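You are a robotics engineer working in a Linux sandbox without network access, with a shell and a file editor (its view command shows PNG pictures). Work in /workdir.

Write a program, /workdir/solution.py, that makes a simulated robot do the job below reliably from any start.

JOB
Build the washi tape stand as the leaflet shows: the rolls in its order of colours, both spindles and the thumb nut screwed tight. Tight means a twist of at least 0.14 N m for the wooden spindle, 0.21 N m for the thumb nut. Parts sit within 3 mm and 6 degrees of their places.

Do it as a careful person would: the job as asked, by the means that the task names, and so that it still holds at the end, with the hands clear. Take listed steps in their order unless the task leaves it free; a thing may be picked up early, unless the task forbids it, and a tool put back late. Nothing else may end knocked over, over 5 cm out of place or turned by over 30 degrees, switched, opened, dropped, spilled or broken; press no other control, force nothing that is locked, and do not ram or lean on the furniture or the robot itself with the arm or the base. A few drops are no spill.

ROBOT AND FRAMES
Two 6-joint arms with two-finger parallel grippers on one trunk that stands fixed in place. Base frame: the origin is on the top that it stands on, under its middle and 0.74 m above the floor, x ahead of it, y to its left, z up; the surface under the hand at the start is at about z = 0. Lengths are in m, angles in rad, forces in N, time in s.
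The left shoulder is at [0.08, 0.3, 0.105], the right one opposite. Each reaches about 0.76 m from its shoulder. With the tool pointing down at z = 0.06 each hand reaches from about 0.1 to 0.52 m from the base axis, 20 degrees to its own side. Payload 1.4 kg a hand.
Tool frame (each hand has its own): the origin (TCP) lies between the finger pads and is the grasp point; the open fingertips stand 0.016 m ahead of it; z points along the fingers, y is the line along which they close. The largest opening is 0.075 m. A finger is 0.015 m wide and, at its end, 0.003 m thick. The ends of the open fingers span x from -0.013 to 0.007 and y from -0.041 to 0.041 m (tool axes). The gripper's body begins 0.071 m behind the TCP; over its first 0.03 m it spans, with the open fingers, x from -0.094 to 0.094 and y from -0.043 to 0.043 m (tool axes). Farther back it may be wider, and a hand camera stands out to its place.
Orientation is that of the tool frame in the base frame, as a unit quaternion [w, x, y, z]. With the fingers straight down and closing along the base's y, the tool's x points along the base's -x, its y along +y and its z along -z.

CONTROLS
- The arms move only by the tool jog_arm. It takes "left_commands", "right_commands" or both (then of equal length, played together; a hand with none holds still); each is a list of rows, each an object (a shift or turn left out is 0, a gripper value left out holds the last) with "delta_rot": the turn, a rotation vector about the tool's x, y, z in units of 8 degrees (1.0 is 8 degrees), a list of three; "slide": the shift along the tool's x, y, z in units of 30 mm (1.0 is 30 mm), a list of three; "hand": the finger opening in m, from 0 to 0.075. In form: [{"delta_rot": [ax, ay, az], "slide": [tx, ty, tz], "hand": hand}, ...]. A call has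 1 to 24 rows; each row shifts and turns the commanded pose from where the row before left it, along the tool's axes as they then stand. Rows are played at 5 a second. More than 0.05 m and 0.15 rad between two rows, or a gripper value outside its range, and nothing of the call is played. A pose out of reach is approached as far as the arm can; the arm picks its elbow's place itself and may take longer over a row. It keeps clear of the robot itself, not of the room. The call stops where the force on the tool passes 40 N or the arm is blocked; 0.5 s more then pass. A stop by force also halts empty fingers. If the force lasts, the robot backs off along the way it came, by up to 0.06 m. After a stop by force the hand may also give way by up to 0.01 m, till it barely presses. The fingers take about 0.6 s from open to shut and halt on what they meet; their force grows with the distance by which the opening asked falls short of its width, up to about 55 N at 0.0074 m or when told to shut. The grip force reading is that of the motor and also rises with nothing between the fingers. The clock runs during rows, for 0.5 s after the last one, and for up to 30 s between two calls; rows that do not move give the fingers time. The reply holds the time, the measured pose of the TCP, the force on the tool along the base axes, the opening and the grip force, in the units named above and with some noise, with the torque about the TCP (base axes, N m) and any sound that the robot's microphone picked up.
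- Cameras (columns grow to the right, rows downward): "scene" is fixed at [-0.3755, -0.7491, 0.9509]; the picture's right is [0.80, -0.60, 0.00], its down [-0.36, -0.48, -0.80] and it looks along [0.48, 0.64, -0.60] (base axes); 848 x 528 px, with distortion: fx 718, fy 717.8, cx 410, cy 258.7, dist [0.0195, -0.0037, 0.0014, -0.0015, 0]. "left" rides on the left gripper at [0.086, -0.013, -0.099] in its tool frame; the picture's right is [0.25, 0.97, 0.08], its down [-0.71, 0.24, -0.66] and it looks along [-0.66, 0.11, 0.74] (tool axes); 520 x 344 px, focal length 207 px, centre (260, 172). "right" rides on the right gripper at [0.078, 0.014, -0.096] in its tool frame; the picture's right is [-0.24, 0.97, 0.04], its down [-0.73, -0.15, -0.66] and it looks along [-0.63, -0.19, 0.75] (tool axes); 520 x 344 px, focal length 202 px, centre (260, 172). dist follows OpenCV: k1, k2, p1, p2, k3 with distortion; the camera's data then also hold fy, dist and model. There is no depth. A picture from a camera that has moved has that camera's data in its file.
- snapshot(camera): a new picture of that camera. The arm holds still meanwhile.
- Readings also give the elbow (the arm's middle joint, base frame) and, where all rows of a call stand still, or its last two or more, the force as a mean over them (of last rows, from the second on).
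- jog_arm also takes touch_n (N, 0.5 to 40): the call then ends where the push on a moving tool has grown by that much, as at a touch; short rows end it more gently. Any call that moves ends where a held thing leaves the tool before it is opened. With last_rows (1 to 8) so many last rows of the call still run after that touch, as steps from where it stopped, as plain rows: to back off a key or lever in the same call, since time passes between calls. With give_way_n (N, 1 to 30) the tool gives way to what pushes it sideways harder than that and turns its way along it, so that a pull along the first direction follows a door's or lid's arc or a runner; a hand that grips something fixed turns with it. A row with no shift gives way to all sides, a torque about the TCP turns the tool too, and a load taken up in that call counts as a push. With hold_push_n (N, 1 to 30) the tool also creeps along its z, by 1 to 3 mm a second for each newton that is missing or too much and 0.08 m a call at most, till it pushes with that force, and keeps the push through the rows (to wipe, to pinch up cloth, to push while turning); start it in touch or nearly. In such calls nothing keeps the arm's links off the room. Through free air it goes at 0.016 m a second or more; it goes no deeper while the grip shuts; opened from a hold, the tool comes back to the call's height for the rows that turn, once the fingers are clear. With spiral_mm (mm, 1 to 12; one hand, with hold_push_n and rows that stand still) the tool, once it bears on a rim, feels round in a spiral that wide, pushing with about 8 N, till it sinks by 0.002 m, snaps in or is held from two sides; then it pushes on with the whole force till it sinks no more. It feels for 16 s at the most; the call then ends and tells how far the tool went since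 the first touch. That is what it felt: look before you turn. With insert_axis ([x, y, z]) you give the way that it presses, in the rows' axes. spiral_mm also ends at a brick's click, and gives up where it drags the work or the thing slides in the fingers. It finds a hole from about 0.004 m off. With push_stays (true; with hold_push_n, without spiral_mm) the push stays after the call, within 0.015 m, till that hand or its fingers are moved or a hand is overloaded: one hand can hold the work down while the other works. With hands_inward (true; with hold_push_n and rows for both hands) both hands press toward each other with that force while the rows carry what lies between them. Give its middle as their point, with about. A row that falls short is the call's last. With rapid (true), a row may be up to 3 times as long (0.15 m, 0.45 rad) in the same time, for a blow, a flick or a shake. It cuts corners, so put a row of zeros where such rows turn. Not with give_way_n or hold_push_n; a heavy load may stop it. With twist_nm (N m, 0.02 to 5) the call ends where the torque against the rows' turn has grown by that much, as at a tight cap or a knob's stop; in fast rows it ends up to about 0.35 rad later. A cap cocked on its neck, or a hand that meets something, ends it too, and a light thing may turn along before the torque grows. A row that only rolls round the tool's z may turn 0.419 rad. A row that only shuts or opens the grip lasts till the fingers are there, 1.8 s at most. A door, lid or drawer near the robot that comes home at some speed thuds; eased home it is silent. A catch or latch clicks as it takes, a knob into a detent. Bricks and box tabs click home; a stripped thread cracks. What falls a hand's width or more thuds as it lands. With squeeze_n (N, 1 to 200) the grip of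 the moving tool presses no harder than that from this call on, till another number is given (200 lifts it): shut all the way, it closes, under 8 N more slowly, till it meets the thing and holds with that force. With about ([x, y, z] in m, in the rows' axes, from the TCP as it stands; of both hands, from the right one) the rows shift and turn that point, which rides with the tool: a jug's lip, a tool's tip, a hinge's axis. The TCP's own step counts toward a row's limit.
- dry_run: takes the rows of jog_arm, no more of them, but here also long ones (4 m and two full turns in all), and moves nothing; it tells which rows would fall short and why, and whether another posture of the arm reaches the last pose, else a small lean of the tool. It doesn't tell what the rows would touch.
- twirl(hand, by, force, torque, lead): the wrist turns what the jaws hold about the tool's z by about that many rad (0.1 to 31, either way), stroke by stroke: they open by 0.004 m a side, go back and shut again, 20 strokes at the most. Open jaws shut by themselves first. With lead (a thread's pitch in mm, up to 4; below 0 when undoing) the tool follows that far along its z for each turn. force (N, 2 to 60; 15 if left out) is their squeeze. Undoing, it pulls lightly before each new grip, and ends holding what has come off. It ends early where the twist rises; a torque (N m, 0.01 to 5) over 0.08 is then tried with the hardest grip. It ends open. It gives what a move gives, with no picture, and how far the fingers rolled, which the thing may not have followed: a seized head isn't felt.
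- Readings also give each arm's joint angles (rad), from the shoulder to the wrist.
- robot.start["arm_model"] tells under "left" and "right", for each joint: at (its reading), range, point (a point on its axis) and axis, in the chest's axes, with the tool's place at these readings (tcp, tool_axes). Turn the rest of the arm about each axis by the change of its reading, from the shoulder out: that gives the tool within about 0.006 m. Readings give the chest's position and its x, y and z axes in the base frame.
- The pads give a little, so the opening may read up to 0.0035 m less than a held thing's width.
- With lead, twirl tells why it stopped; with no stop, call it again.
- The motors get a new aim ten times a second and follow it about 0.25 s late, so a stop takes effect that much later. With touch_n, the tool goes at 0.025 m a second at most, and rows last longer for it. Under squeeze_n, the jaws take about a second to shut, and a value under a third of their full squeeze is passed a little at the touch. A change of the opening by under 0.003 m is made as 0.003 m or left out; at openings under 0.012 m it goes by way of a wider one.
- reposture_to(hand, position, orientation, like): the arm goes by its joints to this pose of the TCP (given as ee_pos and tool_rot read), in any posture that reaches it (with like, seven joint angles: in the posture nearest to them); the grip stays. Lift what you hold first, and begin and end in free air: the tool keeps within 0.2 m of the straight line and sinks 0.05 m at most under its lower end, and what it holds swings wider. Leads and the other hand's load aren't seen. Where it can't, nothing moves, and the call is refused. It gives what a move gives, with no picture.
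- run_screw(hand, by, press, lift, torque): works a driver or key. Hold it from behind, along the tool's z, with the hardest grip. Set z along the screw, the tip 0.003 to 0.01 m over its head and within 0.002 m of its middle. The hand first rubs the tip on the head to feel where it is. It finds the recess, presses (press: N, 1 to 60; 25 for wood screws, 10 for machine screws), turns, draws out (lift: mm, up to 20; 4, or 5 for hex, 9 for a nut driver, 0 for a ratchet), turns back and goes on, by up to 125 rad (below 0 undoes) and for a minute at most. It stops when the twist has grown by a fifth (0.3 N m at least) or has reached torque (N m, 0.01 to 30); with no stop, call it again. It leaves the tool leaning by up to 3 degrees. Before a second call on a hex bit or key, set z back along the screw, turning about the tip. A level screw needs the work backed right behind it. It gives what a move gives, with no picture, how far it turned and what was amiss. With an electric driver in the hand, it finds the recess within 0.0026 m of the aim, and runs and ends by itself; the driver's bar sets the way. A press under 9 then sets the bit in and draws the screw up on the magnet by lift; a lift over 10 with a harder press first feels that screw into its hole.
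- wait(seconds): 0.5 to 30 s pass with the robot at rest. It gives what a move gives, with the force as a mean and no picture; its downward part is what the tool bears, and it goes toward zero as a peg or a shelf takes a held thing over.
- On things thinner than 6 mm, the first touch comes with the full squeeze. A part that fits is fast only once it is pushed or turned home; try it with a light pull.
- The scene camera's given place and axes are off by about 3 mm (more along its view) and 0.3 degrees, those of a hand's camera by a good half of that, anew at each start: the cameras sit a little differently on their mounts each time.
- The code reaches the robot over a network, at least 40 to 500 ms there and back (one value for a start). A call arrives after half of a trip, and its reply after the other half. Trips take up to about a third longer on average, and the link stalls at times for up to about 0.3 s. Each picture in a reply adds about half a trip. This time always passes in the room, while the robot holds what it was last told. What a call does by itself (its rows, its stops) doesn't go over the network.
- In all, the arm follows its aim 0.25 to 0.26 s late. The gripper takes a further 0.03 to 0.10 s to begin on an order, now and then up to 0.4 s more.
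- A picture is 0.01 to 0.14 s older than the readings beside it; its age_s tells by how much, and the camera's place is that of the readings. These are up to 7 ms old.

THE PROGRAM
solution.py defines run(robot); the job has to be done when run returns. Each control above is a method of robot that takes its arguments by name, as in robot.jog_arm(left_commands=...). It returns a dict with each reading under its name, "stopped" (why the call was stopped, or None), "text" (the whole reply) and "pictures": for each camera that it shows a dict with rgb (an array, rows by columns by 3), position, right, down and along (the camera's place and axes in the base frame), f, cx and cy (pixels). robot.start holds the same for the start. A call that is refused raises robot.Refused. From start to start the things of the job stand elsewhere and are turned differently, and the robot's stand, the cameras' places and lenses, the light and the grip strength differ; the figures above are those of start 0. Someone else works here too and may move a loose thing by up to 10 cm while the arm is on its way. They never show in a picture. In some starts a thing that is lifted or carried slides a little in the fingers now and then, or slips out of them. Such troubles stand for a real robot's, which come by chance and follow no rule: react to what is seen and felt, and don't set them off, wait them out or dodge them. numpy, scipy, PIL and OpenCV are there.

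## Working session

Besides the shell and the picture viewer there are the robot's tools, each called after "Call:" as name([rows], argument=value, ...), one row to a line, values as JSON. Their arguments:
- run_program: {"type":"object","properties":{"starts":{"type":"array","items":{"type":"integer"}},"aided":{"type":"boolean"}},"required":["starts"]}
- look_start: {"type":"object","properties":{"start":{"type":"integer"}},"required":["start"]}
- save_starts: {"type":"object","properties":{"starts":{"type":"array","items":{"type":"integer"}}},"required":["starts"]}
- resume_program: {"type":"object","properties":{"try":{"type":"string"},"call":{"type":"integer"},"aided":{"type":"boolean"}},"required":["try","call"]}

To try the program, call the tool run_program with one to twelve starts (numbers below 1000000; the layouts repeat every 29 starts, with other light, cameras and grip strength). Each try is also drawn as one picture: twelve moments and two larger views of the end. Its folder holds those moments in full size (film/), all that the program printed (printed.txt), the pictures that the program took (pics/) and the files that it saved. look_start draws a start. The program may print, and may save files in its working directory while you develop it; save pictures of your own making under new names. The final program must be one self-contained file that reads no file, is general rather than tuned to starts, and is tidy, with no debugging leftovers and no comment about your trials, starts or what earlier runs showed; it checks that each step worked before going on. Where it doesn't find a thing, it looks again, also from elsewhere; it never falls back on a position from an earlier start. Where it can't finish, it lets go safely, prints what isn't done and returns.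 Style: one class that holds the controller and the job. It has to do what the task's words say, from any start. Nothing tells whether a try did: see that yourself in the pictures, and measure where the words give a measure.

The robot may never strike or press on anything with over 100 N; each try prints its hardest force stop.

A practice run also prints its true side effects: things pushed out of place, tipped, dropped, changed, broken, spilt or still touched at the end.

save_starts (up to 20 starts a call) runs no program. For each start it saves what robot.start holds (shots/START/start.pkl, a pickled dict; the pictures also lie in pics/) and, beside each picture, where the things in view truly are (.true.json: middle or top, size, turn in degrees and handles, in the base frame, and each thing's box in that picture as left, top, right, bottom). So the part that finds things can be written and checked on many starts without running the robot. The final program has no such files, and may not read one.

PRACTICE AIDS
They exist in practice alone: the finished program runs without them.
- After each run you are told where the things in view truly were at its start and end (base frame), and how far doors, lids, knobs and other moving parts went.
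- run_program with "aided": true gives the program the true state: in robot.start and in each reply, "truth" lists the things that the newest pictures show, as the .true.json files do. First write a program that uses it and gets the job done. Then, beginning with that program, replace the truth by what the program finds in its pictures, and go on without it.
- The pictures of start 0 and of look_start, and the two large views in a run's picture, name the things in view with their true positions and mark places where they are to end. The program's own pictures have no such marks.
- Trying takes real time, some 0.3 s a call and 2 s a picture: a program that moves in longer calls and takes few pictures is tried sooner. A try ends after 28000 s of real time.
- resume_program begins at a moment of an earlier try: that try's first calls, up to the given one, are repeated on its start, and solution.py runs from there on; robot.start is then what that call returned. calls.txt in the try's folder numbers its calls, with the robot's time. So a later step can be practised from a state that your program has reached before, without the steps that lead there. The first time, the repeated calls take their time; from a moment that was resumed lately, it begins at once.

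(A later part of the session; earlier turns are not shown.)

```bash
cd /workdir && cat src/c_see.py
```

```text
    # ---------------------------------------------------------------- seeing

    def _make_view(self, camera, picture):
        """A picture with its camera, in colours that make the table a neutral grey of brightness 1."""
        arm = self.arms.get(camera)
        p, R = self._forward(arm, arm.q)[:2] if arm else self._frame(None)
        axes = Rotation.from_matrix(np.c_[picture["right"], picture["down"], picture["along"]]).as_matrix()
        view = Record(arm=arm, mount_p=(picture["position"] - p) @ R, mount_R=R.T @ axes, dist=picture.get("dist"),
                      focal=np.array([picture["f"], picture.get("fy", picture["f"])]),
                      centre=np.array([picture["cx"], picture["cy"]]) - 0.5, figures={}, scores={},
                      posture=arm and (arm.q, arm.play), gap=arm and arm.gap, limbs=self._limbs(),
                      image=cv2.GaussianBlur(np.float32(picture["rgb"]) ** GAMMA, (0, 0), 0.6) ** (1 / GAMMA))
        self._place_camera(view)
        pixels = np.mgrid[0:view.image.shape[1]:6, 0:view.image.shape[0]:6].reshape(2, -1).T
        spots = cast(view, pixels, 0)
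        on_table = (np.abs(spots[:, :2] - [0.22, 0.05]) < [0.22, 0.33]).all(1)
        on_table[on_table] = ~self._behind_robot(view, spots[on_table])
        colours = view.image[pixels[:, 1], pixels[:, 0]]
        if camera in self.table_colour:
            balanced = colours / self.table_colour[camera]
            on_table &= np.abs(chroma(balanced)) < 0.25 * balanced.mean(1)
        if on_table.sum() > 400 or camera not in self.table_colour:
            colours = colours[on_table] if on_table.sum() > 50 else colours
            self.table_colour[camera] = np.median(colours[colours.sum(1) >= np.percentile(colours.sum(1), 40)], 0)
        view.image /= self.table_colour[camera]
        view.tints = chroma(view.image)
        view.glare = cv2.GaussianBlur(np.float32(picture["rgb"].max(2) > 244), (0, 0), 0.8)
        return view

    def _limbs(self):
        """Points along the trunk and the arms."""
        lines = [(0.05 * UP, np.array([-0.2, 0, 0.6]))]
        for arm in self.arms.values():
            p, _, points = self._forward(arm, arm.q)[:3]
            lines += zip(points, [*points[1:], p])
        return np.concatenate([np.linspace(a, b, int(length(b - a) / 0.03) + 1) for a, b in lines])

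    def _describe_camera(self, arm):
        """A hand's camera in its tool frame, with a mask of where in its picture the open fingers leave it clear."""
        camera = self._make_view(arm.name, self.robot.start["pictures"][arm.name])
        camera.p, camera.R, camera.gap = camera.mount_p, camera.mount_R, FULL_OPENING
        pixels = np.mgrid[0:camera.image.shape[1]:4, 0:camera.image.shape[0]:4].T
        rays = np.dstack([(pixels - camera.centre) / camera.focal, np.ones(pixels.shape[:2])]) @ camera.R.T
        covered = self._behind_robot(camera, camera.p + rays.reshape(-1, 3)).reshape(rays.shape[:2])
        clear = cv2.erode(np.float32(in_frame(camera, pixels) & ~covered), np.ones((9, 9)))
        clear = cv2.resize(clear, None, fx=4, fy=4)
        return Record(p=camera.p, R=camera.R, dist=None, focal=camera.focal, centre=camera.centre, clear=clear)

    def _snapshot(self, camera):
        return self._make_view(camera, self.robot.snapshot(camera=camera)["pictures"][camera])

    @staticmethod
    def _figure(view, colour):
        """The picture in three channels: its brightness, how much it has of a colour, and where glare hides that."""
        if colour not in view.figures:
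            brightness = view.image ** GAMMA @ np.float32([0.23, 0.48, 0.09])
            tint = (view.tints * np.exp(-1j * np.radians(HUES.get(colour, 0)))).real
            view.figures = {colour: np.float32(np.dstack([brightness, tint, view.glare]))}
        return view.figures[colour]

    @staticmethod
    def _behind_robot(view, points):
        if view.arm is None:
            return (length(np.cross(view.limbs - view.p, unit(points - view.p)[:, None])) < 0.05).any(1)
        rays = (points - view.p) @ view.R @ view.mount_R.T
        steps = np.arange(0.06, 0.2, 0.003)
        way = view.mount_p + unit(rays)[:, None] * steps[:, None]
        return (inside_gripper(way, view.gap, 0.002) & (steps < length(rays)[:, None])).any(1)

    def _hidden(self, view, points, bodies):
        """Which points are hidden by the robot or by some parts, each given as (shape, p, R, margin)."""
        hidden = ~in_frame(view, project(view, points)) | ((points - view.p) @ view.R[:, 2] < 0.03)
        hidden[~hidden] = self._behind_robot(view, points[~hidden])
        rays, distances = unit(view.p - points), length(view.p - points)
        steps = np.r_[0.0015:0.02:0.0015, 0.02:min(distances.max(), 0.26):0.004]
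        for body, p, R, margin in bodies:
            middle = p + R @ body.middle - points
            ahead = np.maximum(np.sum(middle * rays, 1), 0)
            near = ~hidden & (length(middle) ** 2 - ahead ** 2 < (body.size + 0.002) ** 2)
            if near.any():
                way = points[near, None] + rays[near, None] * np.minimum(steps, distances[near, None])[..., None]
                gaps = distance_to(body.solids, (way - p) @ R)
                hidden[near] = (gaps < np.minimum(0.1 * steps - 0.0006, margin)).any(1)
        return hidden

    def _bodies(self, without=None):
        """The known parts, but for one with its riders, and for the loose ones that have been missed."""
        parts = [part for part in self._known_parts() if part.misses < 2 or part.carrier or part is self.base]
        return [(part.shape, *self._frame(part), 0.001) for part in parts
                if without is None or (part is not without and part.carrier is not without)]

    def _outline(self, view, part, p, R):
        """The edge samples that a view would show of a part at a pose, or None if they are too few to go by."""
        edges = part.shape.edges
        facing = np.einsum("nij,nj->ni", edges[:, 2:4], (view.p - p) @ R - edges[:, 0]) > 0
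        silhouette = facing[:, 0] != facing[:, 1]
        shown = silhouette | (facing[:, 0] & edges[:, 4].any(1))
        edges, silhouette = edges[shown] @ R.T, silhouette[shown]
        points = edges[:, 0] + p
        pixels = project(view, points)
        stretch = project(view, points + edges[:, 1]) - pixels
        outward = np.where(silhouette[:, None], edges[:, 2] + edges[:, 3], edges[:, 4])
        silhouette |= length(edges[:, 4]) > 1.5
        normals = unit(stretch[:, ::-1] * [1, -1])
        normals *= np.sign(np.sum(normals * (project(view, points + 1e-4 * outward) - pixels), 1))[:, None]
        weights = np.minimum(length(stretch) / 2.5, 1) * np.where(silhouette, 1, 0.6)
        riders = [(other.shape, p + R @ other.p, R @ other.R, 0.001)
                  for other in self.parts if other.carrier is part and other.p is not None]
        free = ~self._hidden(view, points, self._bodies(part) + riders + [(part.shape, p, R, -0.0004)])
        extent, share = weights[free].sum(), weights[free].sum() / (weights.sum() + 1e-9)
        if share < 0.25 or extent < 9:
            return None
        return Record(points=(points[free] - p) @ R, pixels=pixels[free], normals=normals[free], weights=weights[free],
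                      silhouette=silhouette[free], extent=extent, share=share)

    @staticmethod
    def _contrast(part, outline, step):
        """How much a step in the figure, from inside to outside, looks like the edge expected at each sample."""
        light, tint = step[..., 0], np.maximum(step[..., 1], 0.3 * step[..., 2] - 0.003)
        return np.where(outline.silhouette, np.minimum(np.hypot(light, tint), 5 * tint) if part.colour else -light,
                        np.abs(light) if part.colour == "brass" else light)

    def _best_shift(self, figure, part, outline, covariance):
        """The shift in the picture, within its covariance, that puts most of an outline on edges."""
        reach = int(min(3 * np.sqrt(eigvalsh(covariance)[1]), 50))
        if reach < 2:
            return np.zeros(2)
        shifts = np.mgrid[-reach:reach + 1, -reach:reach + 1].reshape(2, -1).T
        oddness = np.sum(shifts @ np.linalg.inv(covariance + np.eye(2)) * shifts, 1)
        shifts, oddness = shifts[oddness < 10], oddness[oddness < 10]
        pixels = outline.pixels + shifts[:, None]
        step = sample(figure, pixels - outline.normals) - sample(figure, pixels + outline.normals)
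        merit = np.tanh(np.maximum(self._contrast(part, outline, step), 0) / 0.2) @ outline.weights / outline.extent
        return shifts[np.argmax(merit - 0.01 * oddness)]

    def _find_edges(self, figure, part, outline, reach):
        """For each sample of an outline, how far along its normal the clearest edge lies, and its contrast."""
        offsets = np.arange(-reach - 1.25, reach + 1.3, 0.5)
        profile = sample(figure, outline.pixels + outline.normals * offsets[:, None, None])
        drops, offsets = self._contrast(part, outline, profile[:-3] - profile[3:]).T, offsets[:-3] + 0.75
        peaks = (drops[:, 1:-1] >= drops[:, :-2]) & (drops[:, 1:-1] > drops[:, 2:])
        merit = peaks * np.minimum(drops[:, 1:-1], 0.25) * np.exp(-0.7 * (offsets[1:-1] / reach) ** 2)
        best, rows = merit.argmax(1) + 1, np.arange(len(drops))
        before, top, after = drops[rows, best - 1], drops[rows, best], drops[rows, best + 1]
        between = np.clip(0.25 * (after - before) / np.maximum(2 * top - before - after, 1e-6), -0.25, 0.25)
        return offsets[best] + between, np.where(merit.max(1) > 0, top, 0)

    def _fit(self, view, part, p, R, doubt, hue_slack=0):
        """Fit a part's outline to a view, from a pose that is known with the covariance `doubt`.

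        Gives None if too little of the part is in sight. Else it gives the fitted pose, the share of the outline that
        lies on edges of the part's colour (score), that share for the direction in which it is least (all_round), and
        the measurement in information form.
        """
        outline = self._outline(view, part, p, R)
        if outline is None:
            return None
        figure = self._figure(view, part.colour)
        centre = pixel_motion(view, p + outline.points.mean(0, keepdims=True) @ R.T, p)[0]
        spread = centre @ doubt @ centre.T
        shift = self._best_shift(figure, part, outline, spread)
        change = doubt @ centre.T @ np.linalg.solve(spread + 0.1 * np.eye(2), shift)
        if length(shift) > 1.5:
            outline = self._outline(view, part, p + change[:3], spin(change[3:]) @ R)
            if outline is None:
                return None
        for reach in (3.0, 2.0, 1.5):
            points = p + change[:3] + outline.points @ (spin(change[3:]) @ R).T
            outline.pixels = project(view, points)
            offsets, drops = self._find_edges(figure, part, outline, reach)
            found = drops > max(0.04, 0.2 * np.median(drops))
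            slopes = np.einsum("ni,nij->nj", outline.normals, pixel_motion(view, points, p + change[:3]))
            targets = offsets + slopes @ change
            # More unknowns take up what many edges may have in common: a small shift, a swelling, a change of size.
            size = np.sum((outline.pixels - outline.pixels.mean(0)) * outline.normals, 1)
            slopes = np.c_[slopes, 0.15 * outline.normals, 0.25 * outline.silhouette, 0.25 * ~outline.silhouette,
                           (0.03 if part.colour else 0.005) * size]
            misfit = offsets
            for _ in range(3):
                weights = outline.weights * found / (1 + (misfit / (0.3 * reach)) ** 2) / 0.35 ** 2
                full, pulls = slopes.T * weights @ slopes, slopes.T @ (weights * targets)
                common = np.linalg.inv(full[6:, 6:] + np.eye(5))
                information = full[:6, :6] - full[:6, 6:] @ common @ full[6:, :6]
                pull = pulls[:6] - full[:6, 6:] @ common @ pulls[6:]
                change = doubt @ np.linalg.solve(np.eye(6) + information @ doubt, pull)
                shared = common @ (pulls[6:] - full[6:, :6] @ change)
                misfit = targets - slopes @ np.r_[change, np.clip(shared, -2.5, 2.5)]
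        good = found & (np.abs(misfit) < 0.8)
        # Brass has no edge where it mirrors the black fingers or the base.
        dim = ~good & (sample(figure, outline.pixels[None])[0, :, 0] < 0.1)
        excused = 0.6 * outline.weights @ dim if part.colour == "brass" and part.carrier else 0
        score = outline.weights @ good / (outline.extent - excused)
        inside = (outline.pixels - 1.5 * outline.normals)[good & outline.silhouette]
        if not len(inside) or not self._has_colour(view, part, inside, hue_slack):
            score = 0.0
        facing = outline.normals.T * outline.weights
        all_round = eigvalsh(facing * good @ outline.normals, facing @ outline.normals + 0.5 * np.eye(2))[0]
        return Record(p=p + change[:3], R=spin(change[3:]) @ R, score=score, all_round=min(all_round, score),
                      dbg=(outline, good), #D
                      share=outline.share, extent=outline.extent, information=information, pull=pull)

    @staticmethod
    def _has_colour(view, part, pixels, slack):
        colours = sample(view.image, pixels[None])[sample(view.glare, pixels[None]) < 0.2]
        if len(colours) < 0.1 * len(pixels):
            return part.colour in ("brass", "wood")
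        saturations = np.abs(chroma(colours)) / (colours.max(1) + 0.05)
        if part.colour is None:
            return np.median(saturations) < 0.2
        # Where strong light washes a colour out, its hue is false.
        tint = chroma(colours) @ np.minimum(saturations / 0.3, 1) ** 6
        rivals = [hue_error(tint, colour) for layer in ROLL_LAYERS for colour in layer if part.kind == "roll"]
        tolerance = min(rivals + [14 if part.colour == "wood" else 25]) + slack
        return hue_error(tint, part.colour) <= tolerance and np.percentile(saturations, 70) > 0.11

    def _track(self, view, part, search=True):
        """Look for a part where it should be, and learn from it. The view keeps how well it matched."""
        p, R = self._frame(part)
        motion = self._relative_motion(view, part, p)
        doubt = motion @ self.covariance @ motion.T
        fit = self._fit(view, part, p, R, doubt, hue_slack=9)
        if fit is None:
            return
        view.scores[part.name] = fit.score
        if search and (self._follow_push(view, part, fit) or self._follow_slide(view, part, fit, doubt)):
            self._track(view, part, search=False)
        elif fit.score >= MATCH:
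            part.misses = 0
            self._learn(motion, fit.information, fit.pull)
            self._place_camera(view)
        elif fit.score < MISMATCH and fit.share > 0.8 and unit(view.p - p)[2] > 0.35:
            part.misses += 1

    def _follow_push(self, view, part, unmoved):
        """Tell whether a view shows that a part on the table has been pushed or turned a little, and follow it."""
        if part.carrier or unmoved.score >= MATCH or unmoved.share <= 0.5:
            return False
        doubt = self._resting_doubt(part.kind, part.R, 0.006, 0.06)
        turns = np.linspace(-0.3, 0.3, 7) if doubt[5, 5] > doubt[4, 4] else [0.0]
        fits = [self._fit(view, part, part.p, about("z", turn) @ part.R, doubt) for turn in turns]
        fits = [fit for fit in fits if fit and fit.score > 0.8 and fit.share > 0.5 and fit.extent > 35]
        if fits:
            fit = max(fits, key=lambda each: each.score)
            self.say('caught up', part.name, (fit.p - part.p) * 1e3, rotation_vector(fit.R @ part.R.T)[2] * 57.3, view.scores[part.name], fit.score) #D
            part.p, part.R = fit.p, fit.R
            self.covariance[part.slot, part.slot] += doubt
        return bool(fits)

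    def _follow_slide(self, view, part, unmoved, doubt):
        """Tell whether a view shows that a held part has slid a good way through the jaws, and follow it."""
        if not self._is_arm(part.carrier):
            return False
        p, R = self._frame(part)
        slides = np.arange(-part.shape.height / 4, part.shape.height / 2, 0.004)
        fits = [self._fit(view, part, p - slide * UP, R, doubt, hue_slack=9) for slide in slides]
        fit = max(filter(None, fits), key=lambda each: each.all_round, default=unmoved)
        if fit.all_round < max(unmoved.all_round + 0.2, 0.55) or length(fit.p - unmoved.p) < 0.004:
            return False
        self.say('SLID', part.name, (fit.p - p) * 1e3, unmoved.all_round, fit.all_round, self.true(part)) #D
        origin, axes = self._frame(part.carrier)
        part.p, part.R = (fit.p - origin) @ axes, axes.T @ fit.R
        return True

    @staticmethod
    def _in_sight(view, p):
        return in_frame(view, project(view, p), -40) and length(p - view.p) / view.focal[0] < 0.003

    def _study(self, view, last=()):
        """Track the known parts in a view: the nearest ones first, and those whose place is in question last."""
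        in_sight = []
        for part in self._known_parts():
            p = self._frame(part)[0]
            if self._in_sight(view, p) and (length(view.p - p) < 0.3 or unit(view.p - p)[2] > 0.2):
                in_sight.append((any(part is other for other in last), length(p - view.p), len(in_sight), part))
        for *_, part in sorted(in_sight):
            self._track(view, part)
        return view
```

```bash
cd /workdir && sed -n 262,337p src/a_head.py; sed -n 1,50p src/b_ctrl.py; sed -n 290,326p src/b_ctrl.py
```

```text
    return thickness, flare


def inside_gripper(points, gap, margin):
    """Whether points in the tool frame lie in the fingers or in the gripper's body."""
    x, y, z = points[..., 0], np.abs(points[..., 1]), points[..., 2]
    thickness, flare = finger_section(z)
    finger = (z < FINGERTIP + margin) & (y > gap / 2 - margin) & (y < gap / 2 + thickness + margin)
    body = (z < -0.057 + margin) & (y < 0.045 + margin)
    return (finger | body) & (x < 0.007 + margin) & (x > -flare - margin)


def gripper_hull(gap, side):
    """Balls that cover a gripper with its camera and wrist, as rows of (x, y, z, radius) in the tool frame."""
    balls = [(-0.044, 0, z, 0.044) for z in (-0.12, -0.16, -0.2)]
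    balls += [(0.084 + u, -0.014 * side + y, -0.104 + u, 0.015) for u in (-0.03, -0.01, 0.01) for y in (-0.012, 0.012)]
    balls += [(x, y, -0.064, 0.009) for x in np.linspace(-0.088, 0.004, 9) for y in np.linspace(-0.039, 0.039, 8)]
    for z in (FINGERTIP, 0.008, 0, -0.009, -0.018, -0.027, -0.036, -0.045, -0.054):
        thickness, flare = min(0.003 + 0.37 * (FINGERTIP - z), 0.026), 0.005 + 1.22 * (FINGERTIP - z)
        across = gap / 2 + np.linspace(0, thickness, 2 + (thickness > 0.012))
        balls += [(x, y, z, 0.04 * (FINGERTIP - z)) for x in np.linspace(-flare, 0.006, int(flare / 0.009) + 2)
                  for y in np.r_[across, -across]]
    return np.array(balls)


def project(view, points):
    """The pixels (column, row) at which a view shows points."""
    local = (points - view.p) @ view.R
    flat = local[..., :2] / np.maximum(local[..., 2:], 1e-3)
    if view.dist is not None:
        k1, k2, p1, p2, k3 = view.dist
        x, y = flat[..., 0], flat[..., 1]
        r2 = np.minimum(x * x + y * y, 2.0)
        gain = 1 + r2 * (k1 + r2 * (k2 + r2 * k3))
        flat = np.stack([x * gain + 2 * p1 * x * y + p2 * (r2 + 2 * x * x),
                         y * gain + p1 * (r2 + 2 * y * y) + 2 * p2 * x * y], -1)
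    return flat * view.focal + view.centre


def cast(view, pixels, height):
    """Where the rays through pixels meet a level plane."""
    flat = (pixels - view.centre) / view.focal
    for _ in range(1 if view.dist is None else 3):
        rays = np.concatenate([flat, np.ones_like(flat[..., :1])], -1) @ view.R.T
        flat = flat + (pixels - project(view, view.p + rays)) / view.focal
    return view.p + rays * (height - view.p[2]) / np.minimum(rays[..., 2:], -0.02)


def pixel_motion(view, points, origin):
    """How the pixels of points move as their body shifts, and turns about `origin` (n x 2 x 6)."""
    local = (points - view.p) @ view.R
    depth = np.maximum(local[:, 2], 1e-3)[:, None, None]
    shift = (view.R.T[:2] - local[:, :2, None] / depth * view.R.T[2]) * view.focal[:, None] / depth
    return np.concatenate([shift, np.cross((points - origin)[:, None], shift)], -1)


def in_frame(view, pixels, margin=3):
    return ((pixels > margin) & (pixels < np.array(view.image.shape[1::-1]) - 1 - margin)).all(-1)


def sample(image, pixels):
    """An image's values at a two-dimensional array of pixels."""
    return cv2.remap(image, np.clip(pixels, -9, 9999).astype(np.float32), None, cv2.INTER_LINEAR,
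                     borderMode=cv2.BORDER_REPLICATE)


def chroma(colours):
    """Colours as complex numbers whose angle is the hue; grey is zero."""
    return colours @ np.exp(2j * np.pi / 3 * np.arange(3)).astype(np.complex64)


def hue_error(tints, colour):
    """How many degrees the hues of some chroma values lie from a named colour."""
    return np.abs(np.degrees(np.angle(tints * np.exp(-1j * np.radians(HUES[colour])))))


class StandBuilder:
    """The robot's controller, its picture of the table, and the job."""

    def __init__(self, robot):
        self.robot = robot
        self.arms = {name: self._make_arm(name, k) for k, name in enumerate(("left", "right"))}
        self.left, self.right = self.arms.values()
        self.busy = self.left
        self.scene_slot = slice(2 * len(ARM_SPREAD), 2 * len(ARM_SPREAD) + 6)
        self.parts = []
        self.base = self._make_part("base", "base", None, None)
        studs, tube_top = (-STUD_OFFSET, STUD_OFFSET), PLATE_TOP + TUBE_LENGTH
        self.rolls = [self._make_part(f"{colour} roll", "roll", colour,
                                      seat(x, PLATE_TOP + k * ROLL_HEIGHT, PLATE_TOP + SPINDLE_LENGTH, 0.001, 0.075))
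                      for k, layer in enumerate(ROLL_LAYERS) for colour, x in zip(layer, studs)]
        bar = self._make_part("keeper bar", "bar", "wood", seat(0, tube_top, ROD_TOP, 0.0005, 0.086))
        spindles = [self._make_part(f"{side} spindle", "spindle", "wood",
                                    seat(x, PLATE_TOP, STUD_TOP, 0.0004, twist=SPINDLE_TWIST))
                    for side, x in zip(("left", "right"), studs)]
        tube = self._make_part("brass tube", "tube", "brass", seat(0, PLATE_TOP, ROD_TOP, 0.0005, 0.087))
        nut = self._make_part("thumb nut", "nut", "brass",
                              seat(0, tube_top + BAR_HEIGHT, ROD_TOP, 0.0004, twist=NUT_TWIST))
        self.to_do = [*spindles, tube, *self.rolls, bar, nut]
        self.handled = self.to_do[0]
        self.setbacks = 0
        self.false_alarms = set()
        self.errors = np.zeros(self.scene_slot.stop)
        self.covariance = np.zeros((self.parts[-1].slot.stop,) * 2)
        self._doubt_calibration()
        self.table_colour = {}
        self.feet = [solid(0, high, radius, half, arm.origin[:2])
                     for arm in self.arms.values() for high, radius, half in FOOT]
        self.floor = ABOVE_ALL
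        self.wall = np.full(TABLE.shape[1], NEAREST_WALL)
        self.bare = np.zeros(TABLE.shape[:2], bool)
        self.random = np.random.default_rng(0)
        self._read(robot.start)
        self.cameras = {name: self._describe_camera(arm) for name, arm in self.arms.items()}

    def _make_arm(self, name, index):
        """An arm's geometry, taken from the robot's model, and its changing state."""
        model = self.robot.start["arm_model"][name]
        joints = [0, 1, 3, 4, 5, 6]
        chest = np.array(self.robot.start["chest position"])
        q, points = np.array(model["at"])[joints], np.array(model["point"])[joints] + chest
        side = 1 if name == "left" else -1
        links = np.diff(points, axis=0) @ about("z", -side * q[0])
        pitch = q[1] + q[2] + q[3]
        arm = Record(name=name, side=side, limits=np.array(model["range"])[joints],
                     origin=np.array([*points[0, :2], points[1, 2]]), shoulder=links[0, 0], upper=length(links[1]),
        rows = [{"slide": (shift @ axes / 0.03).tolist(), "delta_rot": (turn / np.radians(8)).tolist()}
                for shift, axes, turn in zip(np.diff(p, axis=0), R, turns)]
        if opening is not None:
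            rows[0]["hand"] = float(opening)
        return rows

    def _follow(self, arm, path, opening=None, pace=0.045, free=True, **options):
        """Go through joint angles, aiming beyond each by as much as the joints' friction will hold them back.

        Rows are steps from the last aim, which is kept track of. Moves through `free` air refine it and the friction.
        """
        last, swing = arm.q, 0.3 if options.get("rapid") else 0.14
        aims = [arm.q if arm.aim is None else arm.aim]
        for q in path:
            sense = np.sign(q - last) * (np.abs(q - last) > 0.0008)
            aim = np.clip(q + sense * arm.lag, *arm.limits.T)
            p, R = self._forward(arm, np.linspace(aims[-1], aim, 9))[:2]
            turn = length(rotation_vector(R[1:] @ R[:-1].transpose(0, 2, 1))).max()
            count = int(8 * max(length(np.diff(p, axis=0)).max() / pace, turn / swing)) + 1
            aims.extend(np.linspace(aims[-1], aim, count + 1)[1:])
            last = q
        text = self._jog(arm, self._rows(arm, aims, opening), **options)
        short = length(self._forward(arm, arm.q)[0] - self._forward(arm, last)[0])
        arm.aim = aims[-1]
        if "leant on" in text:
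            raise RuntimeError(f"the {arm.name} arm touched something")
        if "would meet" in text and short > 0.004:
            arm.aim, arm.moves = None, np.zeros(6)
            self.say('shied', short * 1e3) #D
            if short > 0.012:
                raise RuntimeError(f"the {arm.name} arm would meet the robot's body")
        elif free:
            miss = np.clip(arm.q - last, -0.03, 0.03) * np.abs(sense)
            arm.moves += np.abs(sense)
            arm.aim = arm.aim + miss * np.maximum(1 / (arm.moves + 0.5), 0.2)
            arm.lag = np.clip(arm.lag - 0.06 * sense * miss * (arm.moves > 2), 0.4 * JOINT_LAG, 2 * JOINT_LAG)
```

```bash
cd /workdir && cat src/d_find.py src/f_survey.py
```

```text
    # ---------------------------------------------------------------- finding parts

    def _patches(self, view, part):
        """The patches on the table that have a part's colour and about its size, as their middle pixel and heading."""
        brightness, tint = view.image @ np.full(3, 1 / 3, np.float32), self._figure(view, part.colour)[..., 1]
        if part.colour:
            saturation = tint / (brightness + 0.2) * (tint > 0.93 * np.abs(view.tints))
            masks = [saturation > 0.12, saturation > 0.25]
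        else:
            masks = [brightness < level for level in (0.35, 0.5, 0.62, 0.75)]
        unknown = np.ones(brightness.shape, np.uint8)
        for body, p, R, _ in self._bodies() if part.colour else []:
            if self._in_sight(view, p) and length(p - view.p) > 0.12:
                pixels = np.int32(project(view, p + body.edges[:, 0] @ R.T) + 0.5)
                cv2.fillConvexPoly(unknown, cv2.convexHull(pixels), 0)
        if part.colour:
            masks.append(masks[0] & cv2.erode(unknown, np.ones((3, 3))))
        for mask in masks:
            mask = cv2.morphologyEx(np.uint8(mask), cv2.MORPH_CLOSE if part.colour else cv2.MORPH_OPEN, np.ones((3, 3)))
            for contour in cv2.findContours(mask, cv2.RETR_LIST, cv2.CHAIN_APPROX_NONE)[0]:
                if len(contour) > 24 and cv2.contourArea(contour, True) < -50:
                    (x, y), sides, angle = cv2.minAreaRect(np.float32(cast(view, contour[:, 0], 0.01)[:, :2]))
                    size = max(sides) / (2 * part.shape.size)
                    if 0.5 < size < 2.2 and (TABLE[0, 0, :2] < (x, y)).all() and (TABLE[-1, -1, :2] > (x, y)).all():
                        yield np.array(cv2.minAreaRect(contour)[0]), np.radians(angle + 90 * (sides[1] > sides[0]))

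    @staticmethod
    def _lying(part, direction):
        """The orientation of a part that lies in a direction, and the height of its middle."""
        if part.kind == "bar":
            return about("z", direction), BAR_HEIGHT / 2
        return about("z", direction) @ about("y", np.pi / 2), GRIPS[part.kind].width / 2

    def _ways_to_rest(self, part, direction, fallen):
        """How a part may rest with its length in a direction. One that has fallen may lean or stand on its edge."""
        ways = [(about("z", direction), part.shape.middle[2])]
        if part.kind in ("spindle", "tube"):
            ways += [self._lying(part, direction + turn) for turn in (0, np.pi)]
        if fallen:
            leans = spin(0.008 / part.shape.size * about("z", direction + np.arange(4) * np.pi / 2)[..., 0])
            ways = [(lean @ R, height + 0.008) for R, height in ways[-2:] for lean in leans]
            ways += [self._lying(part, turn) for turn in np.arange(0, 6.2, 0.52) if part.kind in ("roll", "nut")]
        return ways

    def _is_over_plate(self, point):
        return self.base.p is not None and (np.abs((point - self.base.p) @ self.base.R)[:2] < PLATE_HALF).all()

    def _is_taken(self, point, part, margin):
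        """Whether another part or a leaflet is known to be at a point."""
        for body, p, R, _ in self._bodies(part):
            local = (point - p) @ R
            if min(distance_to(body.solids, local), length(local - body.middle) - 0.01) < margin:
                return True
        return self.bare.any() and point[0] > np.interp(point[1], TABLE[0, :, 1], self.wall) + 0.005

    def _evidence(self, part, p, R, views, penalty=0.4):
        """How strongly some views speak for a part resting at a pose. A view that speaks against it costs a penalty."""
        doubt = self._resting_doubt(part.kind, R, 0.002, 0.04)
        fits = [self._fit(view, part, p, R, doubt) for view in views if self._in_sight(view, p)]
        return sum(max(fit.score - 0.55, -penalty) * fit.share * min(fit.extent / 50, 1) for fit in fits if fit)

    def _refine(self, part, fit, views):
        """Improve the pose of a leaning part, which no one view tells well, by other views."""
        doubt = np.linalg.inv(np.linalg.inv(self._resting_doubt(part.kind, fit.R, 0.007, 0.12)) + 0.1 * fit.information)
        for view in 2 * views:
            new = self._in_sight(view, fit.p) and self._fit(view, part, fit.p, fit.R, doubt)
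            if new and new.score > MATCH:
                fit.p, fit.R = new.p, new.R
                doubt = np.linalg.inv(np.linalg.inv(doubt) + 0.1 * new.information)

    def _sightings(self, part, views, fallen):
        """Fits of a part to single views, at places where nothing else is known to be. Each comes with its view."""
        places = []
        for view in views:
            for pixel, direction in self._patches(view, part):
                for R, height in self._ways_to_rest(part, direction, fallen):
                    middle = cast(view, pixel, height + PLATE_TOP)
                    if not self._is_over_plate(middle):
                        middle = cast(view, pixel, height)
                    p = middle - R @ part.shape.middle
                    if sum(length(place - p) < 0.012 for place in places) > (12 if fallen else 3):
                        continue
                    if fallen or not self._is_taken(middle + (0.007 - height) * UP, part, 0.006):
                        fit = self._fit(view, part, p, R, self._resting_doubt(part.kind, R, 0.004, 0.12))
                        if fit and fit.score > 0.65 and fit.share > 0.6:
                            places.append(fit.p)
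                            if is_askew(fit.R):
                                self._refine(part, fit, views)
                            if not self._is_taken(fit.p + fit.R @ part.shape.middle, part, 0.002):
                                yield fit, view

    def _find(self, part, views, needed, fallen=False):
        """Search views for a part that rests on the table or the base. Tells whether there was the evidence needed."""
        part.p, part.carrier, part.misses = None, None, 0
        penalty = 0.4 if needed > 0.4 else 0.05
        candidates = [(self._evidence(part, fit.p, fit.R, views, penalty) * (0.75 if anyhow else 1), fit, view)
                      for anyhow in {False, fallen} for fit, view in self._sightings(part, views, anyhow)]
        evidence, fit, view = max(candidates, key=lambda candidate: candidate[0], default=(0, None, None))
        self.debug = candidates #D
        if len(views) > 1: self.say('find', part.name, len(views), evidence, fit and fit.p * 1e3, fit and fit.R[:, 2]) #D
        if evidence < needed:
            return False
        self._rest(part, fit.p, fit.R, 0.05, 0.3)
        with self._recalled(view):
            self._learn(self._relative_motion(view, part, part.p), fit.information, np.zeros(6))
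        self.covariance[part.slot, part.slot] += self._resting_doubt(part.kind, part.R, 0.001, 0.02)
        return True

    @contextmanager
    def _recalled(self, view):
        """For a while, take an arm to be as it was when its camera took a view."""
        arm = view.arm or self.left
        present = arm.q, arm.play
        arm.q, arm.play = view.posture or present
        yield
        arm.q, arm.play = present

    def _read_label(self, views):
        """Turn the base's frame so that its label faces -y. Tells whether the views show on which side that is."""
        p, R = self._frame(self.base)
        along = np.linspace(-0.07, 0.07, 57)
        on_label, off_label = np.abs(along) < LABEL_HALF - 0.003, np.abs(along) > LABEL_HALF + 0.005
        vote = 0.0
        for view in views:
            side = np.sign((view.p - p) @ R[:, 1])
            points = p + np.c_[along, 0 * along + side * (PLATE_HALF[1] + 0.0005), 0 * along + 0.0105] @ R.T
            shown = ~self._hidden(view, points, self._bodies(self.base))
            if min(shown[on_label].sum(), shown[off_label].sum()) > 8:
                brightness = sample(view.image, project(view, points)[None])[0].mean(1)
                contrast = np.median(brightness[shown & on_label]) - np.median(brightness[shown & off_label])
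                ray = view.p - points.mean(0)
                height = 0.012 * view.focal[0] * abs(ray @ R[:, 1]) / (ray @ ray)
                vote += side * np.clip(height - 2.5, 0, 3) * np.clip(contrast / 0.07 - 1, -1, 2)
        if vote > 0:
            self.base.R = R @ about("z", np.pi)
        self.say('label', vote, np.degrees(heading(self.base.R[:, 0]))) #D
        return abs(vote) > 4

    def _map_table(self, views):
        """Find where the table is bare but for the kit, and from that where the leaflets stand."""
        seen, plain = np.zeros((2, *TABLE.shape[:2]))
        for view in views:
            pixels, rays = project(view, TABLE), view.p - TABLE
            weight = (unit(rays)[..., 2] > 0.45) * in_frame(view, pixels) * view.focal[0] / length(rays)
            if view.arm:
                weight *= sample(self.cameras[view.arm.name].clear, pixels)
            else:
                weight *= [~self._behind_robot(view, row) for row in TABLE]
            smooth = cv2.GaussianBlur(view.image, (0, 0), 0.8)
            brightness = smooth.mean(2)
            rough = cv2.morphologyEx(brightness, cv2.MORPH_GRADIENT, np.ones((5, 5))) > 0.11 * brightness
            odd = rough | (np.abs(chroma(smooth)) > 0.09 * brightness) | (brightness < 0.5)
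            seen += weight
            plain += weight * sample(np.float32(~odd), pixels)
        bare = (plain > 0.5 * seen) | (self._room(TABLE) < 0.014)
        bare = cv2.morphologyEx(np.uint8(bare), cv2.MORPH_OPEN, cv2.getStructuringElement(cv2.MORPH_ELLIPSE, (7, 7)))
        regions = cv2.connectedComponents(bare)[1]
        self.bare = regions == np.bincount(regions[(self._room(TABLE) < 0.01) & (bare > 0)], minlength=1).argmax()
        far = TABLE[:, 0, 0] > NEAREST_WALL
        open_ahead = cv2.morphologyEx(np.uint8(self.bare), cv2.MORPH_CLOSE, np.ones((9, 9)))[far]
        self.wall = NEAREST_WALL + CELL * np.cumprod(open_ahead, 0).sum(0)
        # At its left end the bare stretch is cut short by the table's edge, which is no wall.
        left_end = np.flatnonzero(self.wall > NEAREST_WALL + 0.03).max(initial=0) - int(0.07 / CELL)
        self.wall[left_end:] = np.maximum.accumulate(self.wall[left_end:])

    def _room(self, points, without=None):
        """How far points on the table are from the nearest part."""
        return np.min([distance_to(body.solids, (points + 0.007 * UP - p) @ R)
                       for body, p, R, _ in self._bodies(without)], 0)


    # ---------------------------------------------------------------- looking round

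    def _park(self, arm):
        """Fold an arm away to its own side."""
        if np.abs(arm.parked - arm.q).max() > 0.1:
            self._travel(arm, arm.parked, FULL_OPENING)

    def _vantages(self, arm, points, count, facing):
        """Some postures high above the things from which, taken together, the hand's camera sees points well."""
        azimuth, reach, height, tilt, lean, roll = self.random.uniform(
            [-1.5, 0.17, 0.16, 0, -0.3, -2], [1.5, 0.45, 0.27, 0.7, 0.3, 2], (2500, 6)).T
        turn = about("z", azimuth)
        q = self._joints_for(arm, arm.origin * [1, 1, 0] + reach[:, None] * turn[..., 0] + height[:, None] * UP,
                             turn @ about("y", -tilt) @ about("x", lean) @ about("z", roll) @ TOOL_DOWN)
        q = q[self._leeway(arm, q) > 0.05]
        q = q[self._clearance(arm, q, FULL_OPENING, load=arm.held).min(0) > 0.024]
        camera = self.cameras[arm.name]
        p, R = self._true_arm(arm, q)[:2]
        local = (points - p[:, None]) @ R
        rays = (local - camera.p) @ R.transpose(0, 2, 1)
        merit = sample(camera.clear, project(camera, local)) * np.clip(-2 * np.sum(unit(rays) * facing, -1) - 0.6, 0, 1)
        merit *= (0.3 / length(rays)) ** 2
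        chosen = []
        for _ in range(count):
            chosen.append(np.argmin(np.exp(-1.5 * (merit + merit[chosen].sum(0))).sum(1)
                                    + sum(1e3 * (np.abs(q - q[k]).max(1) < 0.4) for k in chosen)))
        return sorted(q[chosen], key=lambda angles: (angles[5] > 0, angles[0] * np.sign(angles[5])))

    def _make_way_for(self, arm):
        self._park(self._other(arm))
        self.busy = arm

    def _look_at(self, arm, points, count, facing=UP):
        """Look at some points from a number of places, and give the views one by one."""
        self._make_way_for(arm)
        for q in self._vantages(arm, points, count, facing):
            self._travel(arm, q, FULL_OPENING)
            yield self._study(self._snapshot(arm.name))

    def _look_everywhere(self):
        area = TABLE[12:-28:10, 15:-10:10].reshape(-1, 3)
        area = area[distance_to(TRUNK + self.feet, area + 0.01 * UP) > 0.01]
        for arm in self.arms.values():
            self._park(arm)
        yield self._study(self._snapshot("scene"))
        yield from self._look_at(self.right, area[area[:, 1] < 0.15], 4)
        yield from self._look_at(self.left, area[area[:, 1] > -0.15], 8)

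    def _survey(self):
        """Find all parts, the table's free places and the front of the base. The rolls serve to calibrate the arms."""
        if self.bare.any(): return #D
        views = []
        for needed in (0.55, 0.45, 0.3):
            for view in self._look_everywhere():
                views.append(view)
                for roll in self.rolls:
                    if roll.p is None or roll.misses > 1:
                        self._find(roll, [view], 0.2)
            for view in views:
                with self._recalled(view):
                    self._place_camera(view)
            for part in self.parts:
                if part.p is None or self._evidence(part, part.p, part.R, views) < needed:
                    self._find(part, views, needed)
            missing = [part.name for part in self.parts if part.p is None]
            if not missing:
                break
        else:
            raise RuntimeError("not found: " + ", ".join(missing))
        self._map_table(views)
        self.floor = 0.0
        self.covariance *= 2
        # From here on the left arm's foot fixes the table frame, so that the map stays true.
        foot = [OFFSET.start, STAND.start, STAND.start + 1, STAND.stop - 1]
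        self._learn(np.eye(len(self.covariance))[foot], 1e7 * np.eye(len(foot)), np.zeros(len(foot)))
        self._find_front(views)

    def _find_front(self, views):
        for _ in range(5):
            if self._read_label(views):
                return
            sides = np.outer([1, -1], self.base.R[:, 1])
            views = views + list(self._look_at(self.busy, self.base.p + PLATE_HALF[1] * sides, 2, sides))
        raise RuntimeError("the label on the base cannot be seen")

    def _find_on_seat(self, part, views):
        """Whether some views show a part on its seat."""
        if part is self.base or self.base.p is None:
            return False
        heights = part.seat.z + THREAD_LENGTH * np.array([0, 0.5, 1] if part.seat.twist else [0])
        evidence = [self._evidence(part, *self._over(part, height), views) for height in heights]
        if max(evidence) > 0.4:
            self._seat(part, heights[np.argmax(evidence)])
        return max(evidence) > 0.4

    def _find_again(self, part):
        """Look for a part that is not where it was: first round its last place, then all over the table."""
        searches = [(self._look_everywhere(), 0.55), (self._look_everywhere(), 0.35)]
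        last, mounted = None if part.p is None else self._frame(part)[0], part.carrier is self.base
        if last is not None:
            around = last * [1, 1, 0] + np.mgrid[-2:3, -2:3, 0:1].reshape(3, -1).T * 0.045
            searches.insert(0, (self._look_at(self.busy, around, 4), 0.5))
        part.p, self.floor, views = None, ABOVE_ALL, []
        try:
            for search, needed in searches:
                views += search
                if self._find_on_seat(part, views) or self._find(part, views, needed, part is not self.base):
                    break
        finally:
            part.misses, self.floor = 0, 0.0
        if part.p is None:
            if not mounted:
                raise RuntimeError(f"the {part.name} cannot be found")
            self._seat(part, part.seat.z)
        if last is not None and length(self._frame(part)[0] - last) < 0.004:
            self.false_alarms.add(part.name)
        if part is self.base:
            self._find_front(views)

    def _find_missing(self, needed):
        """Look for the loose parts, and for the one that is needed now, if they have been missed."""
        for part in [needed, *self.parts]:
            if (part.carrier is None or part is needed) and (part.p is None or part.misses > 1):
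                self._find_again(part)

    def _is_gone(self, part, scores, needed=MISMATCH):
        """Whether a look has missed a part, unless that has proved wrong before in this step."""
        return scores.get(part.name, 1) < needed and part.name not in self.false_alarms

    def _look(self, arm, *last):
        """Take a picture with a hand's camera as it stands, allowing for things having been nudged."""
        for part in self._known_parts():
            if part.carrier is None:
                self._add_doubt(part, [0.0002, 0.0002, 0, 0, 0, 0.002 * (part.kind in ("base", "bar"))])
        view = self._study(self._snapshot(arm.name), last)
        self.said(view, arm) #D
        return view.scores
```

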